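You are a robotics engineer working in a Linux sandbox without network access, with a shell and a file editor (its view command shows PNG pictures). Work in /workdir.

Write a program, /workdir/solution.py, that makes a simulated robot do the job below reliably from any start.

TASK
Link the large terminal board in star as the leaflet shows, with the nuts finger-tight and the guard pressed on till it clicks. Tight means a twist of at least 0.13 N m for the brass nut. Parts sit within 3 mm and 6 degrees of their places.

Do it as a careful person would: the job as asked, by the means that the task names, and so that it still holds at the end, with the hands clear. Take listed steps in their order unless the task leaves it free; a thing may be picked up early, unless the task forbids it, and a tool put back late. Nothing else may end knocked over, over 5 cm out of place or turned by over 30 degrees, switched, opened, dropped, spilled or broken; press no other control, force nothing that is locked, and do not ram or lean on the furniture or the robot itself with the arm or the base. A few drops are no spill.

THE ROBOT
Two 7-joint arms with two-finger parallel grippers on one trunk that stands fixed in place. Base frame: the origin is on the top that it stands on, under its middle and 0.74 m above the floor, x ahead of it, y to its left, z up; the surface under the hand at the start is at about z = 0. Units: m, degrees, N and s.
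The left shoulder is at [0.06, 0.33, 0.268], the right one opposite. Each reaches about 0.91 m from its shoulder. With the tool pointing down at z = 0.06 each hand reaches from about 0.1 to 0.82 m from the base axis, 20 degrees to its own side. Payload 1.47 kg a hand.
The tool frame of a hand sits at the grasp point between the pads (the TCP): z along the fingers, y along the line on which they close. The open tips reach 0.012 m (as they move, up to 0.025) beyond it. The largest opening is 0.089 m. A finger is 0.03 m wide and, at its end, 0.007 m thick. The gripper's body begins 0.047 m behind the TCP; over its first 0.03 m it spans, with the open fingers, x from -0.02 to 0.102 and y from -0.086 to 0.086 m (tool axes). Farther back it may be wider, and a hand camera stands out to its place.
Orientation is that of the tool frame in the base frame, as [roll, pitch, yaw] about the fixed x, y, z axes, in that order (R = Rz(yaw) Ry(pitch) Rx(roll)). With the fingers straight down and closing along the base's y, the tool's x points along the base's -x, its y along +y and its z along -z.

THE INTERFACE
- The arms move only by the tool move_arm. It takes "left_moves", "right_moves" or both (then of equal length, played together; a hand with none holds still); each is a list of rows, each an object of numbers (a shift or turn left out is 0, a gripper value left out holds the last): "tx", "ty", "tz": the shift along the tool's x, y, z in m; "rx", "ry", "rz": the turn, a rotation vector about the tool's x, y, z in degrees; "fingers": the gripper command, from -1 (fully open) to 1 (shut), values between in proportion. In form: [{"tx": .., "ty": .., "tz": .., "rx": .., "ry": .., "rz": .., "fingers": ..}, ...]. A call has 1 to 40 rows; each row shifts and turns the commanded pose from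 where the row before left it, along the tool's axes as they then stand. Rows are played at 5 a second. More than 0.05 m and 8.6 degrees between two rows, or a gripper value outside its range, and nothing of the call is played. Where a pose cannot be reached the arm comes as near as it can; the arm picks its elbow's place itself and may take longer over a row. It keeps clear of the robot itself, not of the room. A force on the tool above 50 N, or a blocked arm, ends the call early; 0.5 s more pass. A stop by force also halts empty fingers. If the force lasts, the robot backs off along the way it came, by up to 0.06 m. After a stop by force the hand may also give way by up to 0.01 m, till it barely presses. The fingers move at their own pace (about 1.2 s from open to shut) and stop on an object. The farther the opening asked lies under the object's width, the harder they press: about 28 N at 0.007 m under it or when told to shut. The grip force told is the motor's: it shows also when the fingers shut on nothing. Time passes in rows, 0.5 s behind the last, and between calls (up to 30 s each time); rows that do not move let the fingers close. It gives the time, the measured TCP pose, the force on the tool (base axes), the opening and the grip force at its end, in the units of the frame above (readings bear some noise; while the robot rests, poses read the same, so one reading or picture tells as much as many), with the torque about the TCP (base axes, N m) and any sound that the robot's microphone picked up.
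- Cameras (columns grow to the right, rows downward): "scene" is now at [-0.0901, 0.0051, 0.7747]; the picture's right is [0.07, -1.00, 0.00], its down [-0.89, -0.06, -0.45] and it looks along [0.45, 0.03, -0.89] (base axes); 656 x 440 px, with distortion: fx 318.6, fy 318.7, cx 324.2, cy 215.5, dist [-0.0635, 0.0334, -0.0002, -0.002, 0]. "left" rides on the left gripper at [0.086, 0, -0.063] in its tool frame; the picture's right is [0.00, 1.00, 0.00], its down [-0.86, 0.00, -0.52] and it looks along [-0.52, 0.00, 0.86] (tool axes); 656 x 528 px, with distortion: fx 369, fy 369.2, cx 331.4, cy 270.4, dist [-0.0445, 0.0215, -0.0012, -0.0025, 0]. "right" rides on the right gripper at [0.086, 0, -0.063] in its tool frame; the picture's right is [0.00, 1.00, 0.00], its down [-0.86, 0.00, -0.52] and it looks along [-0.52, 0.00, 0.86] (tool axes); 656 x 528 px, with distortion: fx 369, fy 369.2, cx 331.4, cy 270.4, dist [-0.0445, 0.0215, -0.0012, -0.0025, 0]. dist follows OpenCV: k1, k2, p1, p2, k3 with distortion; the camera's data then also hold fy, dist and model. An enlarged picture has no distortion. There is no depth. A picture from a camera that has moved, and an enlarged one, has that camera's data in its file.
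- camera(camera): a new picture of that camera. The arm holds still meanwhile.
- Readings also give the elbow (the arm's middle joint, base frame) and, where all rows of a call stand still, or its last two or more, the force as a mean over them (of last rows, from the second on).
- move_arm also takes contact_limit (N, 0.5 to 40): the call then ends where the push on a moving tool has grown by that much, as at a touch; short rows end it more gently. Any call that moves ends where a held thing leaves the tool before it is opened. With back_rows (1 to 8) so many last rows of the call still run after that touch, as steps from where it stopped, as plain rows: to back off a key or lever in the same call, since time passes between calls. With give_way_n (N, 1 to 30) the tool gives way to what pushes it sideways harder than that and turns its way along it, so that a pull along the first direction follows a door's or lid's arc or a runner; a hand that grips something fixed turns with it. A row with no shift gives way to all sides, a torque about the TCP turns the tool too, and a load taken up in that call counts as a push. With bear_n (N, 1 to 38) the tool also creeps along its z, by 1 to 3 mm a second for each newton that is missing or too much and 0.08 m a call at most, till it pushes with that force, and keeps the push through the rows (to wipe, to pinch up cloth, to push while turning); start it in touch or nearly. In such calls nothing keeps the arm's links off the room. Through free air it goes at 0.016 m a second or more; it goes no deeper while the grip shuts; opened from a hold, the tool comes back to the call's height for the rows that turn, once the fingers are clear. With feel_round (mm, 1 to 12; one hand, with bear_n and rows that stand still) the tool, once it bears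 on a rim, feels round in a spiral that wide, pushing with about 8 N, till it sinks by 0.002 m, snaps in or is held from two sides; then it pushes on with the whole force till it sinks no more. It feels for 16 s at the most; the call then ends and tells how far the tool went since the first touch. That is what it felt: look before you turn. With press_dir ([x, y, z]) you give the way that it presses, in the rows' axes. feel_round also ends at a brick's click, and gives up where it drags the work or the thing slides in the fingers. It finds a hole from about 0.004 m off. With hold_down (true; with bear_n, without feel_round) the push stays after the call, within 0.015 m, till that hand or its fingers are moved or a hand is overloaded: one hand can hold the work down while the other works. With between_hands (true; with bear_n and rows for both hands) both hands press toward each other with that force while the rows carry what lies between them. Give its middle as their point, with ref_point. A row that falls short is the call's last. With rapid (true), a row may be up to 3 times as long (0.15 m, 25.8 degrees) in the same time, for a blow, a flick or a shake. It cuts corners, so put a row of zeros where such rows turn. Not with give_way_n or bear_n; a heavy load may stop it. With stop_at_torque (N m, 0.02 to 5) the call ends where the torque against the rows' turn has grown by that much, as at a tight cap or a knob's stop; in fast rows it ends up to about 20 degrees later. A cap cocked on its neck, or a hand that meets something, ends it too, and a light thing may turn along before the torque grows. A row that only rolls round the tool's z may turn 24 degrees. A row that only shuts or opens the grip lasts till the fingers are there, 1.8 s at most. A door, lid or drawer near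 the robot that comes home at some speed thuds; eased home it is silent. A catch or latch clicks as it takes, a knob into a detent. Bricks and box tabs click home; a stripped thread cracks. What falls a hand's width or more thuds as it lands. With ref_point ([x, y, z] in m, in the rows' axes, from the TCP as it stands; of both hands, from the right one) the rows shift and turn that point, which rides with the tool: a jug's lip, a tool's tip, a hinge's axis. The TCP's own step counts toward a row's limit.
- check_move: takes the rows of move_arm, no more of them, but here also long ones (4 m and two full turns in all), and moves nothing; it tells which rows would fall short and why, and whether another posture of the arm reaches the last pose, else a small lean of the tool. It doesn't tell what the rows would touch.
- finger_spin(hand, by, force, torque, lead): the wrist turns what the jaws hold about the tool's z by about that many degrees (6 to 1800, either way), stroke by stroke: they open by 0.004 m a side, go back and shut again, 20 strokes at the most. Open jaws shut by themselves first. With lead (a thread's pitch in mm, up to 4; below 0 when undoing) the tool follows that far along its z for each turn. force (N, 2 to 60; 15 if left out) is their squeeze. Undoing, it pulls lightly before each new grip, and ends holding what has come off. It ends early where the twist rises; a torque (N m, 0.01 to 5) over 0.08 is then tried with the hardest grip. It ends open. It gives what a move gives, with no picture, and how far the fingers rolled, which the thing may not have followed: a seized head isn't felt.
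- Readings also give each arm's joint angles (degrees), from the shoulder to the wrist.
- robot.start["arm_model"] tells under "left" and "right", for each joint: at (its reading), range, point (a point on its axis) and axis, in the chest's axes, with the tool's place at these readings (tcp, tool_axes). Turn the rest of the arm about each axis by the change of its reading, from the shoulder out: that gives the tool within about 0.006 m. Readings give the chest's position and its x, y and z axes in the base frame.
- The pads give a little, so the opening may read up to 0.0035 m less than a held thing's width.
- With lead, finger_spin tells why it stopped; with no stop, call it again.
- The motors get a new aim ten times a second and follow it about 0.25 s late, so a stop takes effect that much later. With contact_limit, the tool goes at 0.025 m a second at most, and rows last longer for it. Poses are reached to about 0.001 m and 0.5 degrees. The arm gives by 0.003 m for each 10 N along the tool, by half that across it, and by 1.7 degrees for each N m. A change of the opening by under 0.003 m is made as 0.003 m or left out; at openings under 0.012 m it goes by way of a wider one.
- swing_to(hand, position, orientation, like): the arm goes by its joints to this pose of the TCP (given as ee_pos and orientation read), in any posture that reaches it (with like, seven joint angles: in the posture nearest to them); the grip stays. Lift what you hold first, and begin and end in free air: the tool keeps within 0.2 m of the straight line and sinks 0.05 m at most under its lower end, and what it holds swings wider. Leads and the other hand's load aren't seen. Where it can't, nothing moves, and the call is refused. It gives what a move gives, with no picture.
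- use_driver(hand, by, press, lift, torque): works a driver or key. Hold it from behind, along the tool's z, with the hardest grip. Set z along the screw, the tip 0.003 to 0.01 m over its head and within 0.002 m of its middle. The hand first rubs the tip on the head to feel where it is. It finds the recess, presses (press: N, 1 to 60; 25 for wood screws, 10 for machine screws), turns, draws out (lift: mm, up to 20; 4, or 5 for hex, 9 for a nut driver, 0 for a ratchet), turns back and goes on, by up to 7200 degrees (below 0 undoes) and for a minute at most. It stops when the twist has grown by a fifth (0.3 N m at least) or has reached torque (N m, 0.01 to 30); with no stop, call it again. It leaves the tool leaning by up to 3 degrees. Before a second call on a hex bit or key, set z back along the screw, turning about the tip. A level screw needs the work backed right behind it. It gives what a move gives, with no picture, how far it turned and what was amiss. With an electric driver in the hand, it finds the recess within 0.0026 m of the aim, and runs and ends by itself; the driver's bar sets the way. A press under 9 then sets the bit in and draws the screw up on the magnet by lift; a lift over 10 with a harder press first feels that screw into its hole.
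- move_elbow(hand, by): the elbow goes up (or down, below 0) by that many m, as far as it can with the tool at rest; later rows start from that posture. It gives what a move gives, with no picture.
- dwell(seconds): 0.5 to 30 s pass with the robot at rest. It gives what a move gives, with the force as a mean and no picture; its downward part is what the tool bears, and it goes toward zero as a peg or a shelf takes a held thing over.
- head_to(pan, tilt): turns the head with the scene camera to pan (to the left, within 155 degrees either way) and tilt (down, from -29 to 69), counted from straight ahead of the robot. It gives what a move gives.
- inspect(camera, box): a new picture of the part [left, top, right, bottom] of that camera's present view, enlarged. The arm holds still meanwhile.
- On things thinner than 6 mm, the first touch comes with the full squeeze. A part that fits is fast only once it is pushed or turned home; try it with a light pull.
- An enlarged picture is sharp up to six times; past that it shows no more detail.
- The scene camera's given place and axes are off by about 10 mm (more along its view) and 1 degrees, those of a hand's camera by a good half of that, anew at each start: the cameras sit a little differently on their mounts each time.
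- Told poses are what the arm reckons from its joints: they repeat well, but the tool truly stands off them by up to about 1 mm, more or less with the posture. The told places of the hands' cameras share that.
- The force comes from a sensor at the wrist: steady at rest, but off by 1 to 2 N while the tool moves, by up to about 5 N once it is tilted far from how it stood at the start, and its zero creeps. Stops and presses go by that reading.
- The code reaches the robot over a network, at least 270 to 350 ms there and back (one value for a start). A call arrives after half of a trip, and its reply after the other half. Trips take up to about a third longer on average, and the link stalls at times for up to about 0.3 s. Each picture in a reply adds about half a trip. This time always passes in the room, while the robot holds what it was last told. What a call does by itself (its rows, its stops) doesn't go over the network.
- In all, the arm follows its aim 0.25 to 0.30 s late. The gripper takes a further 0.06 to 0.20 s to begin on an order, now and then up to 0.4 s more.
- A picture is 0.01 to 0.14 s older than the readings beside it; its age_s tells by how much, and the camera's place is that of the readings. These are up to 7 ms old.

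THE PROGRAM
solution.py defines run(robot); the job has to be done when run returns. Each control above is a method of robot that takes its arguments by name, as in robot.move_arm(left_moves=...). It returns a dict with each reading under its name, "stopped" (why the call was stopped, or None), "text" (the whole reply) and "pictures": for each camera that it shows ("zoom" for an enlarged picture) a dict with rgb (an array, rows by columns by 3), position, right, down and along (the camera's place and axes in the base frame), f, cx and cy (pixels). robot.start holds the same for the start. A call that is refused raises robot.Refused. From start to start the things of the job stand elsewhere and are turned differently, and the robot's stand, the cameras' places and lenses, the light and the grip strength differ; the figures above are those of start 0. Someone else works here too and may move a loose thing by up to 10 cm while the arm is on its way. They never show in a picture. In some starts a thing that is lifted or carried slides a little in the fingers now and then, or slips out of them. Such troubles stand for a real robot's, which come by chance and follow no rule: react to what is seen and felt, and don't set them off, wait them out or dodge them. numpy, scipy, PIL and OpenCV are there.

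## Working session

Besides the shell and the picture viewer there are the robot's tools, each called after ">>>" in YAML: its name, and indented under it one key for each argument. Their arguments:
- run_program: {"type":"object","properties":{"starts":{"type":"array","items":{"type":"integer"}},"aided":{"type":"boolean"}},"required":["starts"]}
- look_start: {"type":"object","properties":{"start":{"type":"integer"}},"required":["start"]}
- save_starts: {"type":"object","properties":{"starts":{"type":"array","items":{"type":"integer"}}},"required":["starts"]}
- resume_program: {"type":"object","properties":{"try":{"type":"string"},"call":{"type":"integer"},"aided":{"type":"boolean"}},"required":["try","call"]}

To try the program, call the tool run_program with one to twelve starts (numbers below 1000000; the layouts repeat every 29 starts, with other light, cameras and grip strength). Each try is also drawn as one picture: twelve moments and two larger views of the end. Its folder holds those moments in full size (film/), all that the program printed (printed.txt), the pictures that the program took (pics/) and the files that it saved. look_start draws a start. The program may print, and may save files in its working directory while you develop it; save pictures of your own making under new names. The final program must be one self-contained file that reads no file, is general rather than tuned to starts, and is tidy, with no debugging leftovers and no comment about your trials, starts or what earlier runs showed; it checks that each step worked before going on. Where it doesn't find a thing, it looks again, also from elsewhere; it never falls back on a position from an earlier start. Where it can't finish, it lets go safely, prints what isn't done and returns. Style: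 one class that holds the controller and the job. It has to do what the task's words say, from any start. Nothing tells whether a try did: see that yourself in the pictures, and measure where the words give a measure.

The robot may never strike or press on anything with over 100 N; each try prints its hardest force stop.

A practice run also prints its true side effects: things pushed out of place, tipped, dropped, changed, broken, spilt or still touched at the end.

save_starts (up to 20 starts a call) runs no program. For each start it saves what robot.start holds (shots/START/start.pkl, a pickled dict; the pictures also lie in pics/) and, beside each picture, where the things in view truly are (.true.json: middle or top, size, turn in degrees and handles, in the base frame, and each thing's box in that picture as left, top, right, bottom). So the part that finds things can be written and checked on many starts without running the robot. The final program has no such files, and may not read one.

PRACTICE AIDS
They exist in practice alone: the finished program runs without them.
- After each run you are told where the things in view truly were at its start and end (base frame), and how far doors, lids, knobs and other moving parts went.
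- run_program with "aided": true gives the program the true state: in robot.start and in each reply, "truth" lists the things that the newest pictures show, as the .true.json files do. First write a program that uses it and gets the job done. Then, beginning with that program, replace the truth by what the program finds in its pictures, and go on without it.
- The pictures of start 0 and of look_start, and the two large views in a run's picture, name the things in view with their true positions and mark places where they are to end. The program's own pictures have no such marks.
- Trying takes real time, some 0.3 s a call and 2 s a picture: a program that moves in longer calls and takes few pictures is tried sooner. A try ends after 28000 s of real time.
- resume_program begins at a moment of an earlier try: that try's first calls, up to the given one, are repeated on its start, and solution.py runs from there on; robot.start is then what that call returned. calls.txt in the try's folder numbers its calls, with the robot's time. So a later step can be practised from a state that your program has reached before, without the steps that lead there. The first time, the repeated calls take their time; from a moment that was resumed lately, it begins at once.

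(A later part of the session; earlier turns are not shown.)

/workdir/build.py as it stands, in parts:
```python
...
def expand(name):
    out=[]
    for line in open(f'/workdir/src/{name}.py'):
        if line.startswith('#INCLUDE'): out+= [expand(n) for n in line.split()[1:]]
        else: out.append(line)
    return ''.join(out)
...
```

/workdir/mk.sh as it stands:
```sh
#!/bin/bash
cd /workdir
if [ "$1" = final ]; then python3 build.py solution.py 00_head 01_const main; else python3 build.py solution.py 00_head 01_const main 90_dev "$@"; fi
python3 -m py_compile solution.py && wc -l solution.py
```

```bash
cd /workdir; sed -n 1200,1500p solution.py
```

```text
        self.set_gap(self.side, self.gap(self.side) + room)
        self.held = None

    def laying_poses(self):
        """Tilts and heights of the hand that lay the held part on the bench, each with the pose in which the part should
        come to rest; the nearest to a good way to rest first."""
        kind, hold, options = self.held["kind"], self.held["pose"], {}
        for (axis, cost), limit in itertools.product(PARTS[kind]["rests"], (56, 40, 28)):
            up = hold[:3, :3] @ axis
            needed, about = np.degrees(np.arccos(np.clip(up[2], -1, 1))), np.array([up[1], -up[0], 0])
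            hand, righted = np.eye(4), np.eye(4)
            for pose, angle in ((hand, min(needed, limit)), (righted, needed)):
                pose[:3, :3] = Rotation.from_rotvec(about * angle / (np.linalg.norm(about) + 1e-9), degrees=True).as_matrix()
            fingers, body = (self.apply(hand, part)[:, 2].min() for part in self.hand_points(self.held["grip"]["size"][1] + 4))
            bottom = self.held_points(hand)[:, 2].min()
            fall = max(0, bottom - min(fingers - 0.5, body - 11))
            options[cost + 100 * (needed > 135) + needed - 0.8 * min(needed, limit) + 2 * fall] = (
                self.raised(hand, fall - bottom), self.raised(righted @ hold, -self.held_points(righted)[:, 2].min()))
        return [options[cost] for cost in sorted(options)]

    def free_spots(self, solids):
        """Spots of the bench that have room for the held part, the most open and the easiest to reach first."""
        side, spots = self.side, {}
        for distance, bearing in itertools.product((290, 350, 410, 470), range(-96, 97, 12)):
            spot = self.around(side, distance, bearing, 0)
            (x, y), room = (spot - self.board)[:2, 3], self.distance(spot[:3, 3], solids)
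            if (spot[0, 3] > 130 and x < 190 and SIDES[side] * spot[1, 3] > -60 and abs(y) < 510
                    and room > 25 + max(PARTS[self.held["kind"]]["size"]) / 2):
                way = np.linalg.norm((spot - self.hand(side))[:2, 3])
                spots[abs(distance - 400) / 3 + way / 10 - min(room, 150)] = spot
        return [spots[cost] for cost in sorted(spots)]

    def layings(self):
        """Hand poses that lay the held part on a free spot, each with the grasp that would take it again from there.
        Those with the best such grasp come first, with a little chance in it, so that a failed way is not repeated."""
        side, solids = self.side, self.solids() + [(np.eye(4), box) for box in CAMERA_POLE]
        spots = self.free_spots(solids)
        for (tilted, rest), first in itertools.product(self.laying_poses()[:3], (0, 4, 8)):
            options = {}
            for spot, yaw in itertools.product(spots[first:first + 4], range(0, 360, 45)):
                place = spot @ self.pose(yaw=yaw - np.degrees(np.arctan2(rest[1, 0], rest[0, 0])))
                goal = place @ tilted
                twist, wrist = self.twist(side, goal), self.polar(side, goal @ self.pose(z=290))[0]
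                if abs(twist) < 150 and wrist > 250 and min(self.clearance([goal, goal @ self.pose(z=45)], 60, solids)) > 10:
                    for grasp in self.grasps(self.held["kind"], place @ rest, side)[:1]:
                        options[grasp["rank"] + abs(twist) / 15 + self.random.uniform(0, 10)] = goal, grasp
            yield from (options[cost] for cost in sorted(options))

    def laying_route(self):
        """Stops that bring the held part over a free spot of the bench, and the hand pose that lays it there; None if
        there is no such spot."""
        for goal, grasp in self.layings():
            stops = self.route(self.side, self.raised(goal, 45), self.carrying_height(goal), [goal, goal @ self.pose(z=45)])
            if stops and self.route(self.side, self.pose(*75 * grasp["up"]) @ grasp["pose"], onward=[grasp["pose"]]):
                return stops, goal
        return None

    def lay_down(self):
        """Lays the held part on a free spot of the bench or, if none is in reach, on whatever is under it. A tilted hand
        draws back level at first, so that its upper finger tips the part over."""
        side, kind = self.side, self.held["kind"]
        stops, goal = self.laying_route() or ([self.hand(side)], self.raised(self.hand(side), TIP - self.hand(side)[2, 3]))
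        if not self.move(side, *stops):
            self.lower(side, self.raised(goal, -2), 12, 3)
        self.lose(kind, self.hand(side) @ self.held["pose"])
        self.let_go(4)
        level = self.pose(*30 * self.hand(side)[:2, 2]) @ self.hand(side)
        self.move(side, level, level @ self.pose(z=45), step=8)

    # ----------------------------------------------------------- fitting a part

    def seatings(self, kind, hold, grip, seat, room):
        """The turns of a seat that leave the fingers some room with a part so held, by the twist that they need."""
        goals = [(self.board @ seat @ self.pose(yaw=yaw) @ np.linalg.inv(hold), seat @ self.pose(yaw=yaw))
                 for yaw in range(0, 360, PARTS[kind]["period"])]
        goals.sort(key=lambda goal: abs(self.twist(self.side, goal[0])))
        return [turned for goal, turned in goals
                for fingers, body in [self.clearance([goal], grip["size"][1] + 9, self.solids())] if fingers > room and body > room + 5]

    def carry(self, seat):
        """Brings the held part over its seat. Gives the seat, turned to suit the hand; None if it did not get there."""
        side, kind, hold = self.side, self.held["kind"], self.held["pose"]
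        for seat in self.seatings(kind, hold, self.held["grip"], seat, -3):
            goal = self.board @ seat @ np.linalg.inv(hold)
            height = self.carrying_height(goal)
            over = self.raised(goal, height - goal[2, 3])
            stops = self.route(side, over, height, [goal])
            if stops:
                # Lengthwise to the box's wall the link could fall into the gap behind it, so it is turned first.
                turned = self.pose(*(stops[0] - over)[:3, 3]) @ over
                if kind == "link" and self.reachable(side, [stops[0], turned, *stops[1:], goal]):
                    stops.insert(1, turned)
                if self.move(side, *stops):
                    return None
                self.move(side, self.raised(goal, PARTS[kind]["entry"] + 16), contact_limit=5)
                return seat if self.holding() else None
        return None

    def check_hold(self, view):
        """Corrects the held part's pose where the hand's camera clearly shows that it slid down or tipped."""
        kind, hand = self.held["kind"], self.hand(self.side)
        expected = hand @ self.held["pose"]
        view = self.enlarge(view, expected[:3, 3], 0.5 * max(PARTS[kind]["size"]) + 10)
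        order = [0, 1, 2, 3, 4, 5] if abs(self.held["pose"][1, 1]) > 0.7 else [1, 0, 2, 3, 5, 4]
        aside, down = [-0.6, 0, 0.6], np.arange(-16, 3, 0.5)
        choices = []
        for margin, axes in ((0, ([-1, 0, 1], aside, [-1, 0, 1], [0], [0], [0])),
                             (0.05, ([0], aside, down, [0], [0], [0])),
                             (0.2, (np.arange(-4, 4.1, 0.5), aside, down, [0], np.arange(-9, 10, 1.5), [0]))):
            for start in self.scan(view, kind, expected, False, [axes[i] for i in order], 0.5):
                share, pose = self.refine([view], kind, start, False, (0.6, 0.6, 0.6, 0.3, 0.5, 0.5), 0.5)
                change = self.coords(np.linalg.inv(expected) @ pose) * [len(axes[i]) > 3 for i in order]
                choices.append((max(share, 0.3) - margin, change))
        self.held["pose"] = self.held["pose"] @ self.pose(*max(choices, key=lambda choice: choice[0])[1])

    def insert(self, seat):
        """Lowers the held part onto its seat, feeling for it if it meets a rim; tells whether it got there."""
        side, spec = self.side, PARTS[self.held["kind"]]
        slack, self.clicked = min(0.6 * spec["entry"], 5.5), False
        for _ in range(3):
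            view = self.look(side)
            self.fix_board(view)
            self.check_hold(view)
            goal = self.board @ seat @ np.linalg.inv(self.held["pose"])
            self.lower(side, self.raised(goal, -2), spec["entry"] + 2, spec["push"])
            if self.holding() and slack < self.hand(side)[2, 3] - goal[2, 3] < spec["entry"] + 8:
                down = -(self.hand(side) @ TOOL_TO_HAND)[2, :3]
                self.play(side, [{}] * 10, bear_n=14, feel_round=3, press_dir=list(down))
            short = self.hand(side)[2, 3] - goal[2, 3]
            if not self.holding() or short <= slack:
                return self.holding()
            self.move(side, self.raised(self.hand(side), 8), self.raised(goal, max(spec["entry"] + 16, short + 8)))
        return False

    def upright(self, place, period):
        """The upright hand pose with the fingertips at a place on the board that needs the least twist."""
        poses = [self.board @ place @ self.pose(z=TIP, yaw=yaw) for yaw in range(0, 360, period)]
        return min(poses, key=lambda pose: abs(self.twist(self.side, pose)))

    def seen_at(self, kind, place):
        """Looks at a place on the board, if need be from several sides. Gives the pose of the part that stands on or
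        straight over it, relative to the place; None if there is none. A barrier may as well stand beside its slot."""
        side, grids = self.side, [([0], [0], np.arange(-3, 18, 0.5), range(0, 60, 5) if kind == "nut" else [0], [0], [0])]
        if kind == "barrier":
            grids.append((range(-9, 10), np.r_[-14:-4:0.5, 4.5:14.5:0.5], [0], range(-9, 10, 3), [0], [0]))
        self.rise(side)
        self.move(side, self.hand(side), gap=FULL_GAP)
        for twist in (None, -50, 50):
            if twist is None or self.hover(self.apply(self.board, place[:3, 3]), 170, twist):
                view = self.look(side)
                self.fix_board(view)
                pose = self.board @ place
                view = self.enlarge(view, pose[:3, 3], 0.9 * max(PARTS[kind]["size"]) + 4)
                share, found = max((self.refine([view], kind, start, True, (0.5, 0.5, 2, 3, 1, 1), 0.5) for axes in grids
                                    for start in self.scan(view, kind, pose, True, axes, 0.5)), key=lambda fit: fit[0])
                found = np.linalg.inv(pose) @ found
                if share > 0.55 and abs(found[1, 3]) < 3 and found[2, 3] > -2.6:
                    return found
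        return None

    def embrace(self, nut):
        """Sets the open jaws round a nut on its stud."""
        side = self.side
        grip = self.upright(self.pose(*nut[:3, 3] + (0, 0, NUT_TIP), yaw=self.coords(nut)[3]), 60)
        off = self.coords(np.linalg.inv(self.hand(side)) @ grip)
        if np.linalg.norm(off[3:]) > 5 or np.linalg.norm(off[:3]) > 15:
            self.rise(side, grip[2, 3] + 16)
            self.move(side, self.raised(grip, max(16, self.hand(side)[2, 3] - grip[2, 3])), gap=PARTS["nut"]["size"][1] + 9)
        self.lower(side, grip, 10, 5)

    def run_down(self, place, height):
        """Turns a nut down from a height over its place until it has stopped twice. Between the stages the fingertips
        are set level with it, as their rubbing on the link would feel like tightness. Gives the height that is left
        by the count of turns, and whether the nut ended tight."""
        side, stops = self.side, 0
        for _ in range(12):
            stopped = self.call("finger_spin", hand=side, by=float(np.clip(180 * height / THREAD_PITCH, 360, 1080)),
                                lead=THREAD_PITCH, torque=TIGHT)
            text = self.reading["text"]
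            height -= THREAD_PITCH * abs(float(re.search(r"fingers rolled: (-?[\d.]+)", text).group(1))) / 360
            stops = stops + 1 if stopped else 0
            if stops == 2 or height < -3.5:
                break
            level = (self.board @ place)[2, 3] + max(height, 0) + NUT_TIP + TIP
            self.move(side, self.raised(self.hand(side), level - self.hand(side)[2, 3]))
        slipped = re.search(r"slip, at about ([\d.]+)", text)
        twist = TIGHT if "torque asked" in text else float(slipped.group(1)) if slipped else 0
        return height, stops == 2 and twist > 0.75 * TIGHT

    def unscrew(self, nut):
        """Takes a nut off its stud again."""
        side, grip = self.side, GRIPS["nut"][0]
        self.embrace(nut)
        for _ in range(3):
            self.call("finger_spin", hand=side, by=-1080, lead=-THREAD_PITCH, torque=3 * TIGHT)
            if self.gap(side) < grip["size"][1] + 4:
                self.held = dict(kind="nut", pose=self.pose(z=-TIP - NUT_TIP), grip=grip)
                if self.move(side, self.raised(self.hand(side), 20), contact_limit=10):
                    self.let_go(9)
                return

    def screw_home(self, place, nut):
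        """Runs the nut down until it is tight on the link; one that jams or does not bite is taken off again.
        Tells whether it is home."""
        for _ in range(3):
            self.embrace(nut)
            left, tight = self.run_down(place, (nut - place)[2, 3])
            found = self.seen_at("nut", place)
            if tight and (abs(left) < 0.5 or found is not None and found[2, 3] < 0.4):
                return True
            if found is None:
                return False
            nut = place @ found
            if tight:
                break
        self.unscrew(nut)
        return False

    def press_home(self, kind, place, forces):
        """Presses on a part's top with the shut fingers, harder each time; tells whether it is home. The guard is
        pressed until it clicks."""
        side = self.side
        top = self.upright(place @ self.pose(z=PARTS[kind]["size"][2] / 2 + np.interp(0, *TIP_REACH) - TIP), 180)
        self.rise(side, top[2, 3] + 35)
        self.move(side, self.raised(top, 35), gap=0)
        if not self.lower(side, self.raised(top, -3), 12, 3):
            return False
        for force in forces:
            proud = (self.hand(side) - top)[2, 3]
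            if proud > 9 or proud < 1 and (self.clicked or kind != "guard"):
                break
            self.move(side, self.raised(top, -15), step=2, contact_limit=force)
        return (self.hand(side) - top)[2, 3] < 2.2

    def fasten(self, kind, place, seat):
        """Screws or presses home the part that was just set on its seat; tells whether it now sits in its place."""
        if kind == "nut":
            return self.screw_home(place, seat)
        if kind != "link" and not self.press_home(kind, place, (24, 32) if kind == "guard" else (14, 22)):
            return False
        found = self.seen_at(kind, place)
        return found is not None and found[2, 3] < 7 and self.tilt(found) < 6

    def fit(self, kind, place):
        """Does one step of the leaflet, starting over with the part wherever it ends up if something goes wrong."""
        entrance = self.raised(place, PARTS[kind]["release"])
        for _ in range(16):
            self.pick(kind, entrance)
            seat = self.carry(entrance) if self.fitting(self.held["grip"], self.held["pose"]) else None
            if seat is not None and self.insert(seat):
                self.let_go(9)
                if self.fasten(kind, place, seat):
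                    self.fitted.append((kind, place))
                    return
            if self.holding():
                self.lay_down()
            else:
                self.held = None
                self.lose(kind, self.hand(self.side))
        raise RuntimeError(f"the {kind} could not be fitted")

    def work(self):
        for side in SIDES:
            self.park(side)
        self.find_furniture()
        for side in SIDES:
            self.use(side)
            self.calibrate()
        for kind, place in STEPS:
            self.fit(kind, self.pose(*place))

    def withdraw(self):
        """Lets go of what is still held, on the bench, and takes the hands clear."""
        if self.holding():
            self.lay_down()
        self.use(None)

    def run(self):
        for stage in (self.work, self.withdraw):
            try:
                stage()
            except Exception as trouble:
                print(f"Stopped: {trouble}.")
        missing = [kind for kind, _ in STEPS[len(self.fitted):]]
        print("Not fitted: " + ", ".join(missing) + "." if missing else "The board is linked in star.")


def run(robot):
    StarLinker(robot).run()
```

```bash
cd /workdir; cat build.py; cat src/main.py; cat src/90_dev.py; cat src/92_drop.py; awk 'length > 125 {c++} END {print c}' solution.py; awk '{ if (length > m) m = length } END {print m}' solution.py
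```

```text
import sys,re
def expand(name):
    out=[]
    for line in open(f'/workdir/src/{name}.py'):
        if line.startswith('#INCLUDE'): out+= [expand(n) for n in line.split()[1:]]
        else: out.append(line)
    return ''.join(out)
if __name__=='__main__':
    open(sys.argv[1],'w').write(''.join(expand(n) for n in sys.argv[2:]))


class StarLinker:
    """The controller and the job."""

    def __init__(self, robot):
        self.robot, self.reading, self.clicked = robot, robot.start, False
        self.shoulder = {side: 1000 * np.array(robot.start["arm_model"][side]["point"][0][:2]) for side in SIDES}
        self.mount_error = {camera: np.eye(4) for camera in ("scene", *SIDES)}
        self.marks, self.shapes = self.make_marks(), self.make_shapes()
        self.side, self.board = None, None
        self.furniture, self.stands, self.loose, self.fitted = [], [], [], []
        self.astray, self.failures, self.held = {}, [], None
        self.random = np.random.default_rng(0)

#INCLUDE 10_geom 20_motion 30_vision 35_fallen 40_bench 50_take 60_fit


def run(robot):
    StarLinker(robot).run()


# ---------------------------------------------------------------- development wrapper
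import sys, pickle, traceback, time as _time
np.set_printoptions(precision=1, suppress=True, linewidth=250)
KIND = {'star link': 'link', 'brass nut': 'nut', 'phase barrier': 'barrier', 'finger guard': 'guard'}
LOG = open('log.txt', 'w')
def log(*a): print(*a, file=LOG, flush=True)
class Spy:
    def __init__(s, robot):
        s.r = robot; s.start = robot.start; s.Refused = robot.Refused; s.n = 0; s.truth = robot.start.get('truth') or []; s.job = None; s.t = 0; s.npic = 0
    def __getattr__(s, name):
        def f(**k):
            r = getattr(s.r, name)(**k); s.n += 1
            if r.get('truth'): s.truth = r['truth']
            if name == 'camera' and k['camera'] == 'scene': s.scene_truth = r.get('truth') or []
            if name in ('camera', 'inspect'):
                log(f'  #{s.n} {name} {k}'); return r
            if name == 'check_move':
                if 'every row' not in r['text']: log(f'  #{s.n} check: no', r['text'][:150].replace('\n', ' '))
                return r
            side = k.get('hand') or ('left' if 'left_moves' in k else 'right')
            kk = {a: (len(b) if a.endswith('moves') else b) for a, b in k.items() if a not in ('position', 'orientation', 'like', 'hand', 'press_dir')}
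            j = s.job; j.reading = r; s.t = r['time']
            extra = [l[:170] for l in r['text'].split('\n') if not re.match(r'(time|left_|right_|chest|head pan|truth|left joints|right joints)', l) and l.strip()]
            log(f'  #{s.n} t{r["time"]:.0f} {name} {side[0]} {list(kk.values())[:1]} {dict(list(kk.items())[1:]) or ""}', j.coords(j.hand(side)), 'F', j.force(side), 'g%.1f' % j.gap(side), extra or '')
            return r
        return f
def true_err(job, kind, pose):
    T = [t for t in job.robot.truth if KIND.get(t['name']) == kind]
    if not T: return ''
    t = min(T, key=lambda t: np.linalg.norm(np.array(t['centre']) * 1000 - pose[:3, 3])); c = job.coords(pose)
    return f"err {c[:3] - np.array(t['centre']) * 1000} yaw {job.wrap(c[3] - t['yaw'] - 90 * (kind == 'barrier'), PARTS[kind]['period']):.1f} tilt {t['tilt']}"
def short(job, v):
    if isinstance(v, np.ndarray): return str(job.coords(v)) if v.shape == (4, 4) else str(v)
    if isinstance(v, dict): return v.get('camera', '{}')
    if isinstance(v, (list, tuple)): return '[' + ', '.join(short(job, x) for x in v[:4]) + ']'
    if isinstance(v, float): return '%.2f' % v
    return str(v)
def trace(name, enter=False):
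    old = getattr(StarLinker, name)
    def f(job, *a, **k):
        if enter: log(f'> {name}', *[short(job, x) for x in a])
        if name == 'study': job._q = []
        was = job.held and job.held['pose']; nl = len(job.loose)
        t = _time.process_time(); r = old(job, *a, **k); more = ''
        if name in ('match', 'settle'): more = true_err(job, a[1], r[1])
        if name == 'check_hold': more = 'moved ' + short(job, np.linalg.inv(was) @ job.held['pose']) + ' ' + true_err(job, job.held['kind'], job.hand(job.side) @ job.held['pose'])
        if name == 'fix_scene': more = 'mount ' + short(job, job.mount_error['scene']) + ' leaflet ' + short(job, job.furniture[-1][0] @ job.pose(z=151))
        if name in ('fix_board', 'calibrate', 'find_furniture'): more = 'board ' + short(job, job.board) + ' mount ' + (short(job, job.mount_error[job.side]) if job.side else '')
        if name == 'study': more = ('' if r is None else true_err(job, a[0], r)) + ' q ' + str(np.round(job.__dict__.get('_q', []), 2).tolist()[-3:])
        if name == 'plan_grasp': g = r; more = 'none' if g is None else f"{job.side} cost {g['cost']:.0f} gap {g['gap']} grip {GRIPS[a[0]].index(g['grip'])} {short(job, g['pose'])}"
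        if name == 'settle' and sys._getframe(1).f_code.co_name == 'match': return r
        if name == 'refine':
            job._last = r[0]; return r
        if name == 'agreement': job._q.append(r); return r
        if name == 'drags': log('< drags', len(r), *([('%.0f' % r[0][0]), short(job, r[0][1]), r[0][2][:2, 3]] if r else [])); return r
        if name == 'laying_route': log('< laying_route', r and short(job, r[1]), r and short(job, r[1] @ job.held['pose']), '(%.1fs)' % (_time.process_time() - t)); return r
        if name == 'seen_at': more = 'q %.2f' % job._last
        if name in ('fit', 'lay_down'): more = str([(KIND[t['name']], t['centre'], t['yaw'], t['tilt']) for t in job.robot.truth if KIND.get(t['name']) == (a[0] if a else '')])
        log(f'< {name}', *([] if enter else [short(job, x) for x in a if isinstance(x, str)]), '=', '' if name == 'plan_grasp' else short(job, r), more, '(%.1fs)' % (_time.process_time() - t))
        return r
    setattr(StarLinker, name, f)
for n in ('fit', 'pick', 'carry', 'insert', 'screw_home', 'press_home', 'study', 'lay_down'): trace(n, True)
for n in ('match', 'settle', 'check_hold', 'fix_board', 'fix_scene', 'calibrate', 'find_furniture', 'plan_grasp', 'seen_at', 'take', 'run_down', 'unscrew', 'refine', 'agreement', 'drags', 'laying_route'): trace(n)
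def _tb(name):
    old = getattr(StarLinker, name)
    def f(job):
        try: return old(job)
        except Exception: log(traceback.format_exc()); raise
    setattr(StarLinker, name, f)
_tb('work'); _tb('withdraw')
def run(robot):
    spy = Spy(robot); job = spy.job = StarLinker(spy)
    try: job.run()
    except Exception: print(traceback.format_exc()[-700:]); log(traceback.format_exc())
    print('t', spy.t, 'calls', spy.n, 'astray', list(job.astray))
import random
DROPS = {'link': 1, 'barrier': 2, 'guard': 2}
def _carry(job, seat, old=StarLinker.carry):
    kind = job.held['kind']; done = job.__dict__.setdefault('_dropped', [])
    if done.count((kind, len(job.fitted))) >= DROPS.get(kind, 0) / (2 if kind == 'barrier' else 1): return old(job, seat)
    done.append((kind, len(job.fitted))); rnd = random.Random(int(job.board[0, 3] * 1000) + len(done)); play = job.play
    def dropping(side, rows, **o):
        job.play = play
        i = int(len(rows) * rnd.uniform(0.1, 0.98)); rows = rows[:i + 2]; rows[i].update(job.jaws(job.held['grip']['size'][1] + 14))
        play(side, rows); job.set_gap(side, 0); log('DROPPED', kind, i)
        return 'dropped'
    job.play = dropping
    r = old(job, seat); job.play = play
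    return r
StarLinker.carry = _carry
def _fit2(job, kind, place, old=StarLinker.fit):
    if kind not in DROPS: job.fitted.append((kind, place)); return
    job._studies = 0
    try: old(job, kind, place)
    except RuntimeError as e:
        print('FAILED', kind, e); log('< FAILED', kind, e); job.astray.pop(kind, None); job.held = None; job.fitted.append((kind, place))
StarLinker.fit = _fit2
def _study(job, kind, point, old=StarLinker.study):
    job._studies += 1
    if job._studies > 8: raise RuntimeError('dev: search cut short')
    return old(job, kind, point)
StarLinker.study = _study
16
137
```

```bash
cd /workdir; python3 - <<'E'
s=open('build.py').read()
s=s.replace("out+= [expand(n) for n in line.split()[1:]]","out.append('\\n\\n'.join(expand(n).strip('\\n') for n in line.split()[1:])+'\\n')")
open('build.py','w').write(s)
E
./mk.sh final; grep -n -B2 -A2 "# ------.* vision" solution.py; grep -n -B3 "def guess_poses" solution.py; python3 -m pyflakes solution.py 2>&1 | head; cp -r src src_v3; ./mk.sh
```

```text
1488 solution.py
356-                self.sweep(side, -25)
357-
358:    # -------------------------------------------------------------------- vision
359-
360-    def look(self, camera, box=None):
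707-            fits.append((share * min(1.0, max(score, 0) / 0.65) ** 2, pose))
708-        return max(fits, key=lambda fit: fit[0])
709-
710:    def guess_poses(self, views, kind, point, solids):
python3.13: No module named pyflakes
1565 solution.py
```

>>> run_program:
  starts: [256,257,258,259,260,261,262,263,264,265,266,267]
  aided: true

```text
start 256: the program ran to its end; ended at 1110 s after 292 calls; force stops 0; side effects: none; picture: runs/032_start256/film.png
truly, at the start (base frame, m): star link middle [0.24, 0.16, 0.018], turned 0.0 degrees; phase barrier middle [0.195, -0.252, 0.03], turned -90.0 degrees; phase barrier middle [0.195, -0.308, 0.03], turned -90.0 degrees; brass nut middle [0.374, 0.092, 0.005], turned 63.0 degrees; brass nut middle [0.251, 0.268, 0.005], turned -178.0 degrees; brass nut middle [0.154, 0.117, 0.005], turned -17.0 degrees; finger guard middle [0.081, -0.115, 0.016], turned 140.0 degrees; leaflet middle [0.58, 0.02, 0.133], turned -106.0 degrees
truly, at the end (base frame, m): star link middle [0.282, -0.05, 0.046], turned -89.0 degrees; phase barrier middle [0.235, -0.027, 0.06], turned -90.0 degrees; phase barrier middle [0.235, -0.073, 0.06], turned -90.0 degrees; brass nut middle [0.282, -0.005, 0.052], turned -18.0 degrees; brass nut middle [0.283, -0.095, 0.052], turned 101.0 degrees; brass nut middle [0.283, -0.05, 0.052], turned -136.0 degrees; finger guard middle [0.283, -0.05, 0.052], turned -89.0 degrees
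The board is linked in star.
t 1109.4 calls 292 astray []

start 257: the program ran to its end; ended at 981 s after 257 calls; force stops 0; side effects: none; picture: runs/032_start257/film.png
truly, at the start (base frame, m): star link middle [0.34, 0.21, 0.018], turned 0.0 degrees; phase barrier middle [0.295, -0.202, 0.03], turned -90.0 degrees; phase barrier middle [0.295, -0.258, 0.03], turned -90.0 degrees; brass nut middle [0.208, 0.212, 0.005], turned 115.0 degrees; brass nut middle [0.145, 0.263, 0.005], turned -146.0 degrees; brass nut middle [0.485, 0.283, 0.005], turned -96.0 degrees; finger guard middle [0.144, -0.09, 0.016], turned -17.0 degrees; leaflet middle [0.703, 0.04, 0.133], turned -99.0 degrees
truly, at the end (base frame, m): star link middle [0.382, 0.0, 0.046], turned -90.0 degrees; phase barrier middle [0.335, 0.023, 0.06], turned -90.0 degrees; phase barrier middle [0.335, -0.023, 0.06], turned -90.0 degrees; brass nut middle [0.383, 0.045, 0.052], turned 102.0 degrees; brass nut middle [0.382, -0.045, 0.052], turned 105.0 degrees; brass nut middle [0.383, 0.0, 0.052], turned -137.0 degrees; finger guard middle [0.382, 0.0, 0.052], turned 90.0 degrees
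The board is linked in star.
t 980.5 calls 257 astray []

start 258: the program ran to its end; ended at 1022 s after 258 calls; force stops 0; side effects: none; picture: runs/032_start258/film.png
truly, at the start (base frame, m): star link middle [0.34, 0.21, 0.018], turned 0.0 degrees; phase barrier middle [0.295, -0.202, 0.03], turned -90.0 degrees; phase barrier middle [0.295, -0.258, 0.03], turned -90.0 degrees; brass nut middle [0.194, 0.213, 0.005], turned -70.0 degrees; brass nut middle [0.221, 0.062, 0.005], turned 103.0 degrees; brass nut middle [0.538, 0.051, 0.005], turned -78.0 degrees; finger guard middle [0.41, -0.288, 0.016], turned -137.0 degrees; leaflet middle [0.702, 0.082, 0.133], turned -89.0 degrees
truly, at the end (base frame, m): star link middle [0.382, 0.001, 0.046], turned -90.0 degrees; phase barrier middle [0.335, 0.023, 0.06], turned -90.0 degrees; phase barrier middle [0.335, -0.022, 0.06], turned -90.0 degrees; brass nut middle [0.383, -0.045, 0.052], turned -168.0 degrees; brass nut middle [0.382, 0.045, 0.052], turned 102.0 degrees; brass nut middle [0.383, 0.0, 0.052], turned -77.0 degrees; finger guard middle [0.382, 0.0, 0.052], turned -89.0 degrees
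The board is linked in star.
t 1022.1 calls 258 astray []

start 259: the program ran to its end; ended at 1166 s after 337 calls; force stops 0; side effects: none; picture: runs/032_start259/film.png
truly, at the start (base frame, m): star link middle [0.29, 0.16, 0.018], turned 0.0 degrees; phase barrier middle [0.245, -0.252, 0.03], turned -90.0 degrees; phase barrier middle [0.245, -0.308, 0.03], turned -90.0 degrees; brass nut middle [0.43, 0.124, 0.005], turned 21.0 degrees; brass nut middle [0.217, 0.258, 0.005], turned -9.0 degrees; finger guard middle [0.296, -0.195, 0.016], turned -177.0 degrees; leaflet middle [0.629, 0.036, 0.133], turned -104.0 degrees
truly, at the end (base frame, m): star link middle [0.332, -0.05, 0.046], turned -89.0 degrees; phase barrier middle [0.285, -0.027, 0.06], turned -90.0 degrees; phase barrier middle [0.285, -0.073, 0.06], turned -90.0 degrees; brass nut middle [0.333, -0.005, 0.052], turned -44.0 degrees; brass nut middle [0.333, -0.05, 0.052], turned -137.0 degrees; brass nut middle [0.332, -0.095, 0.052], turned -161.0 degrees; finger guard middle [0.332, -0.05, 0.052], turned -89.0 degrees
The board is linked in star.
t 1165.7 calls 337 astray []

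start 260: the program ran to its end; ended at 1091 s after 306 calls; force stops 0; side effects: none; picture: runs/032_start260/film.png
truly, at the start (base frame, m): star link middle [0.19, 0.21, 0.018], turned 0.0 degrees; phase barrier middle [0.145, -0.202, 0.03], turned -90.0 degrees; phase barrier middle [0.145, -0.258, 0.03], turned -90.0 degrees; brass nut middle [0.269, 0.141, 0.005], turned -132.0 degrees; brass nut middle [0.195, 0.143, 0.005], turned 90.0 degrees; brass nut middle [0.232, 0.264, 0.005], turned -104.0 degrees; finger guard middle [0.297, -0.279, 0.016], turned -154.0 degrees; leaflet middle [0.547, 0.081, 0.133], turned -86.0 degrees
truly, at the end (base frame, m): star link middle [0.233, 0.001, 0.046], turned -90.0 degrees; phase barrier middle [0.185, 0.022, 0.06], turned -90.0 degrees; phase barrier middle [0.185, -0.023, 0.06], turned -90.0 degrees; brass nut middle [0.232, 0.0, 0.052], turned 43.0 degrees; brass nut middle [0.232, 0.045, 0.052], turned -78.0 degrees; brass nut middle [0.232, -0.045, 0.052], turned -139.0 degrees; finger guard middle [0.232, 0.0, 0.052], turned -90.0 degrees
The board is linked in star.
t 1090.8 calls 306 astray []

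start 261: the program ran to its end; ended at 1003 s after 254 calls; force stops 0; side effects: none; picture: runs/032_start261/film.png
truly, at the start (base frame, m): star link middle [0.34, 0.21, 0.018], turned 0.0 degrees; phase barrier middle [0.295, -0.202, 0.03], turned -90.0 degrees; phase barrier middle [0.295, -0.258, 0.03], turned -90.0 degrees; brass nut middle [0.169, 0.073, 0.005], turned -92.0 degrees; brass nut middle [0.417, 0.145, 0.005], turned 162.0 degrees; brass nut middle [0.293, 0.428, 0.005], turned 112.0 degrees; finger guard middle [0.42, -0.245, 0.016], turned 51.0 degrees; leaflet middle [0.633, -0.106, 0.133], turned -97.0 degrees
truly, at the end (base frame, m): star link middle [0.383, 0.001, 0.046], turned -90.0 degrees; phase barrier middle [0.335, 0.022, 0.06], turned -90.0 degrees; phase barrier middle [0.335, -0.022, 0.06], turned -90.0 degrees; brass nut middle [0.382, 0.0, 0.052], turned -113.0 degrees; brass nut middle [0.382, 0.045, 0.052], turned -18.0 degrees; brass nut middle [0.382, -0.045, 0.052], turned 42.0 degrees; finger guard middle [0.382, 0.0, 0.052], turned 89.0 degrees
The board is linked in star.
t 1003.3 calls 254 astray []

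start 262: the program ran to its end; ended at 984 s after 256 calls; force stops 0; side effects: none; picture: runs/032_start262/film.png
truly, at the start (base frame, m): star link middle [0.34, 0.21, 0.018], turned 0.0 degrees; phase barrier middle [0.295, -0.202, 0.03], turned -90.0 degrees; phase barrier middle [0.295, -0.258, 0.03], turned -90.0 degrees; brass nut middle [0.328, 0.378, 0.005], turned -171.0 degrees; brass nut middle [0.154, 0.057, 0.005], turned 142.0 degrees; brass nut middle [0.489, 0.15, 0.005], turned -111.0 degrees; finger guard middle [0.219, -0.117, 0.016], turned -82.0 degrees; leaflet middle [0.686, -0.025, 0.133], turned -100.0 degrees
truly, at the end (base frame, m): star link middle [0.383, 0.0, 0.046], turned -90.0 degrees; phase barrier middle [0.335, 0.023, 0.06], turned -90.0 degrees; phase barrier middle [0.335, -0.023, 0.06], turned -90.0 degrees; brass nut middle [0.382, -0.045, 0.052], turned 102.0 degrees; brass nut middle [0.382, 0.0, 0.052], turned 103.0 degrees; brass nut middle [0.382, 0.045, 0.052], turned -138.0 degrees; finger guard middle [0.382, 0.0, 0.052], turned -89.0 degrees
The board is linked in star.
t 984.3 calls 256 astray []

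start 263: the program ran to its end; ended at 982 s after 270 calls; force stops 0; side effects: none; picture: runs/032_start263/film.png
truly, at the start (base frame, m): star link middle [0.24, 0.11, 0.018], turned 0.0 degrees; phase barrier middle [0.195, -0.302, 0.03], turned -90.0 degrees; phase barrier middle [0.195, -0.358, 0.03], turned -90.0 degrees; brass nut middle [0.062, -0.057, 0.005], turned 81.0 degrees; brass nut middle [0.174, 0.051, 0.005], turned 59.0 degrees; brass nut middle [0.429, -0.019, 0.005], turned 13.0 degrees; finger guard middle [0.376, -0.329, 0.016], turned -10.0 degrees; leaflet middle [0.567, -0.147, 0.133], turned -88.0 degrees
truly, at the end (base frame, m): star link middle [0.283, -0.1, 0.046], turned -90.0 degrees; phase barrier middle [0.235, -0.078, 0.06], turned -90.0 degrees; phase barrier middle [0.235, -0.122, 0.06], turned -90.0 degrees; brass nut middle [0.282, -0.145, 0.052], turned 162.0 degrees; brass nut middle [0.282, -0.055, 0.052], turned 42.0 degrees; brass nut middle [0.282, -0.1, 0.052], turned 26.0 degrees; finger guard middle [0.282, -0.1, 0.052], turned 90.0 degrees
The board is linked in star.
t 982.0 calls 270 astray []

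start 264: the program ran to its end; ended at 1081 s after 296 calls; force stops 0; side effects: none; picture: runs/032_start264/film.png
truly, at the start (base frame, m): star link middle [0.29, 0.11, 0.018], turned 0.0 degrees; phase barrier middle [0.245, -0.302, 0.03], turned -90.0 degrees; phase barrier middle [0.245, -0.358, 0.03], turned -90.0 degrees; brass nut middle [0.265, 0.196, 0.005], turned 107.0 degrees; brass nut middle [0.341, 0.301, 0.005], turned 31.0 degrees; brass nut middle [0.214, 0.162, 0.005], turned 124.0 degrees; finger guard middle [0.225, -0.445, 0.016], turned -13.0 degrees; leaflet middle [0.568, -0.02, 0.133], turned -73.0 degrees
truly, at the end (base frame, m): star link middle [0.333, -0.1, 0.046], turned -90.0 degrees; phase barrier middle [0.285, -0.077, 0.06], turned -90.0 degrees; phase barrier middle [0.285, -0.123, 0.06], turned -90.0 degrees; brass nut middle [0.333, -0.1, 0.052], turned 163.0 degrees; brass nut middle [0.333, -0.145, 0.052], turned -76.0 degrees; brass nut middle [0.333, -0.055, 0.052], turned 104.0 degrees; finger guard middle [0.333, -0.1, 0.052], turned 88.0 degrees
The board is linked in star.
t 1081.1 calls 296 astray []

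start 265: the program ran to its end; ended at 1011 s after 265 calls; force stops 0; side effects: none; picture: runs/032_start265/film.png
truly, at the start (base frame, m): star link middle [0.34, 0.11, 0.018], turned 0.0 degrees; phase barrier middle [0.295, -0.302, 0.03], turned -90.0 degrees; phase barrier middle [0.295, -0.358, 0.03], turned -90.0 degrees; brass nut middle [0.371, 0.182, 0.005], turned 174.0 degrees; brass nut middle [0.241, -0.031, 0.005], turned -27.0 degrees; brass nut middle [0.489, -0.022, 0.005], turned -68.0 degrees; finger guard middle [0.393, -0.305, 0.016], turned 55.0 degrees; leaflet middle [0.667, -0.051, 0.133], turned -92.0 degrees
truly, at the end (base frame, m): star link middle [0.382, -0.1, 0.046], turned -90.0 degrees; phase barrier middle [0.335, -0.077, 0.06], turned -90.0 degrees; phase barrier middle [0.335, -0.122, 0.06], turned -90.0 degrees; brass nut middle [0.382, -0.145, 0.052], turned 101.0 degrees; brass nut middle [0.382, -0.055, 0.052], turned 102.0 degrees; brass nut middle [0.382, -0.1, 0.052], turned -137.0 degrees; finger guard middle [0.382, -0.1, 0.052], turned 90.0 degrees
The board is linked in star.
t 1010.6 calls 264 astray []

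start 266: the program ran to its end; ended at 1048 s after 300 calls; force stops 0; side effects: none; picture: runs/032_start266/film.png
truly, at the start (base frame, m): star link middle [0.34, 0.21, 0.018], turned 0.0 degrees; phase barrier middle [0.295, -0.202, 0.03], turned -90.0 degrees; phase barrier middle [0.295, -0.258, 0.03], turned -90.0 degrees; brass nut middle [0.228, 0.2, 0.005], turned 95.0 degrees; brass nut middle [0.278, 0.306, 0.005], turned -11.0 degrees; brass nut middle [0.185, 0.109, 0.005], turned 152.0 degrees; finger guard middle [0.133, -0.112, 0.016], turned 174.0 degrees; leaflet middle [0.675, -0.022, 0.133], turned -107.0 degrees
truly, at the end (base frame, m): star link middle [0.383, 0.0, 0.046], turned -90.0 degrees; phase barrier middle [0.335, 0.023, 0.06], turned -90.0 degrees; phase barrier middle [0.335, -0.023, 0.06], turned -90.0 degrees; brass nut middle [0.382, 0.0, 0.052], turned 42.0 degrees; brass nut middle [0.382, -0.045, 0.052], turned -79.0 degrees; brass nut middle [0.382, 0.045, 0.052], turned 118.0 degrees; finger guard middle [0.382, 0.0, 0.052], turned -90.0 degrees
The board is linked in star.
t 1047.8 calls 300 astray []

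start 267: the program ran to its end; ended at 1100 s after 297 calls; force stops 0; side effects: none; picture: runs/032_start267/film.png
truly, at the start (base frame, m): star link middle [0.24, 0.11, 0.018], turned 0.0 degrees; phase barrier middle [0.195, -0.302, 0.03], turned -90.0 degrees; phase barrier middle [0.195, -0.358, 0.03], turned -90.0 degrees; brass nut middle [0.188, 0.05, 0.005], turned -31.0 degrees; brass nut middle [0.42, -0.011, 0.005], turned -6.0 degrees; brass nut middle [0.082, 0.058, 0.005], turned 110.0 degrees; finger guard middle [0.425, -0.249, 0.016], turned 56.0 degrees; leaflet middle [0.601, -0.041, 0.133], turned -94.0 degrees
truly, at the end (base frame, m): star link middle [0.282, -0.099, 0.046], turned -91.0 degrees; phase barrier middle [0.235, -0.078, 0.06], turned -90.0 degrees; phase barrier middle [0.235, -0.122, 0.06], turned -90.0 degrees; brass nut middle [0.282, -0.055, 0.052], turned 162.0 degrees; brass nut middle [0.282, -0.1, 0.052], turned 43.0 degrees; brass nut middle [0.282, -0.145, 0.052], turned -17.0 degrees; finger guard middle [0.282, -0.1, 0.052], turned -90.0 degrees
The board is linked in star.
t 1100.0 calls 297 astray []
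```

```bash
cd /workdir; for d in runs/032_*; do echo "$d clicks: $(grep -c -E 'heard: .*(snap|click)' $d/log.txt) studies: $(grep -c '^> study' $d/log.txt) picks: $(grep -c '^> pick' $d/log.txt) lay: $(grep -c '^> lay_down' $d/log.txt) rundown: $(grep '< run_down' $d/log.txt | sed 's/.*= //; s/ (.*//' | tr '\n' ' ')"; done; grep -h -E 'heard' runs/032_start256/log.txt | cut -c1-300; echo; grep -h finger_spin runs/032_start256/log.txt | cut -c1-420
```

```text
runs/032_start256 clicks: 1 studies: 1 picks: 7 lay: 0 rundown: [-0.09, True]  [0.17, True]  [0.10, True]  
runs/032_start257 clicks: 1 studies: 0 picks: 7 lay: 0 rundown: [-0.02, True]  [-0.02, True]  [-0.23, True]  
runs/032_start258 clicks: 1 studies: 0 picks: 7 lay: 0 rundown: [0.01, True]  [0.01, True]  [-0.11, True]  
runs/032_start259 clicks: 1 studies: 2 picks: 8 lay: 0 rundown: [-0.16, True]  [-0.02, True]  [-0.06, True]  
runs/032_start260 clicks: 1 studies: 1 picks: 7 lay: 0 rundown: [0.01, True]  [-0.01, True]  [-0.03, True]  
runs/032_start261 clicks: 1 studies: 0 picks: 7 lay: 0 rundown: [-0.02, True]  [-0.12, True]  [-0.02, True]  
runs/032_start262 clicks: 1 studies: 0 picks: 7 lay: 0 rundown: [-0.03, True]  [-0.02, True]  [-0.03, True]  
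runs/032_start263 clicks: 1 studies: 0 picks: 7 lay: 0 rundown: [0.10, True]  [-0.10, True]  [0.04, True]  
runs/032_start264 clicks: 1 studies: 1 picks: 8 lay: 0 rundown: [0.17, True]  [0.05, True]  [-0.01, True]  
runs/032_start265 clicks: 1 studies: 0 picks: 7 lay: 0 rundown: [-0.03, True]  [0.05, True]  [0.03, True]  
runs/032_start266 clicks: 1 studies: 1 picks: 7 lay: 0 rundown: [-0.22, True]  [-0.01, True]  [-0.02, True]  
runs/032_start267 clicks: 1 studies: 1 picks: 7 lay: 0 rundown: [0.10, True]  [0.10, True]  [0.10, True]  
  #287 t1094 move_arm r [9] {'contact_limit': 24} [282.8 -49.8  91.9 -90.2   0.2   0. ] F [-0.2  0.8  0.5] g0.0 ['heard: snap', "stopped in row 8 (right hand): the force on the tool changed by as much as was asked; the commanded pose now lies on the row's line, as far along as the tool got"]

  #92 t285 finger_spin l [1080.0] {'lead': 1.5, 'torque': 0.2} [282.9  -4.9  79.8 -30.4   1.    0.3] F [ 0.2 -0.5 -0.5] g26.5 ['fingers rolled: 1050.0', 'strokes: 7']
  #94 t333 finger_spin l [555.0] {'lead': 1.5, 'torque': 0.2} [283.8  -5.3  77.  134.4  -0.7   0.5] F [ 0.  -0.3 -0.5] g26.5 ['fingers rolled: 555.0', 'strokes: 5']
  #96 t355 finger_spin l [360.0] {'lead': 1.5, 'torque': 0.2} [284.1  -5.8  76.9 -23.1   0.5   0.2] F [ 0.  -0.3 -0.4] g26.5 ['fingers rolled: 360.0', 'strokes: 3']
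  #98 t389 finger_spin l [360.0] {'lead': 1.5, 'torque': 0.2} [283.6  -5.6  75.4 104.4  -0.6   0.5] F [ 0.2 -0.4 -0.6] g26.5 ['fingers rolled: 215.0', 'strokes: 4', 'stopped: the twist at the wrist rose to the torque asked for']
  #100 t402 finger_spin l [360.0] {'lead': 1.5, 'torque': 0.2} [283.5  -5.6  75.2 101.1  -0.6   0.4] F [ 0.2 -0.2 -0.5] g26.5 ['fingers rolled: 1.0', 'strokes: 2', 'stopped: the twist at the wrist rose to the torque asked for']
  #162 t587 finger_spin l [1080.0] {'lead': 1.5, 'torque': 0.2} [283.  -50.3  79.7 -61.   -0.7   0.7] F [ 0.3  0.  -0.5] g26.5 ['fingers rolled: 1080.0', 'strokes: 7']
  #164 t628 finger_spin l [540.0] {'lead': 1.5, 'torque': 0.2} [283.1 -50.2  77.7 -61.3  -0.7   0.4] F [ 0.2 -0.1 -0.7] g26.5 ['fingers rolled: 540.0', 'strokes: 4']
  #166 t657 finger_spin l [360.0] {'lead': 1.5, 'torque': 0.2} [283.3 -49.8  75.9 -61.4  -0.7   0.3] F [ 0.1  0.  -0.6] g26.5 ['fingers rolled: 360.0', 'strokes: 3']
  #168 t682 finger_spin l [360.0] {'lead': 1.5, 'torque': 0.2} [283.3 -50.1  75.2 -12.   -0.8  -0.4] F [ 0.2  0.1 -0.7] g26.5 ['fingers rolled: 139.0', 'strokes: 3', 'stopped: the twist at the wrist rose to the torque asked for']
  #170 t696 finger_spin l [360.0] {'lead': 1.5, 'torque': 0.2} [283.3 -50.1  76.  -15.6  -0.8  -0.4] F [ 0.2  0.1 -0.7] g26.5 ['fingers rolled: 1.0', 'strokes: 2', 'stopped: the twist at the wrist rose to the torque asked for']
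  #195 t801 finger_spin l [1080.0] {'lead': 1.5, 'torque': 0.2} [283.3 -95.4  80.6 -60.5  -0.5   0.4] F [ 0.1  0.3 -0.6] g26.5 ['fingers rolled: 1080.0', 'strokes: 7']
  #197 t841 finger_spin l [540.0] {'lead': 1.5, 'torque': 0.2} [283.5 -95.6  78.6 -60.7  -0.8   0.5] F [ 0.2  0.  -0.7] g26.5 ['fingers rolled: 540.0', 'strokes: 4']
  #199 t870 finger_spin l [360.0] {'lead': 1.5, 'torque': 0.2} [283.5 -94.9  75.9 -60.8  -0.9   0.3] F [ 0.2  0.1 -0.4] g26.5 ['fingers rolled: 360.0', 'strokes: 3']
  #201 t896 finger_spin l [360.0] {'lead': 1.5, 'torque': 0.2} [282.3 -94.8  75.6 -16.8  -1.   -0.2] F [ 0.2  0.1 -0.5] g26.5 ['fingers rolled: 154.0', 'strokes: 3', 'stopped: the twist at the wrist rose to the torque asked for']
  #203 t909 finger_spin l [360.0] {'lead': 1.5, 'torque': 0.2} [282.4 -94.7  75.4 -19.7  -1.   -0.2] F [ 0.3 -0.1 -0.6] g26.5 ['fingers rolled: 1.0', 'strokes: 2', 'stopped: the twist at the wrist rose to the torque asked for']
```

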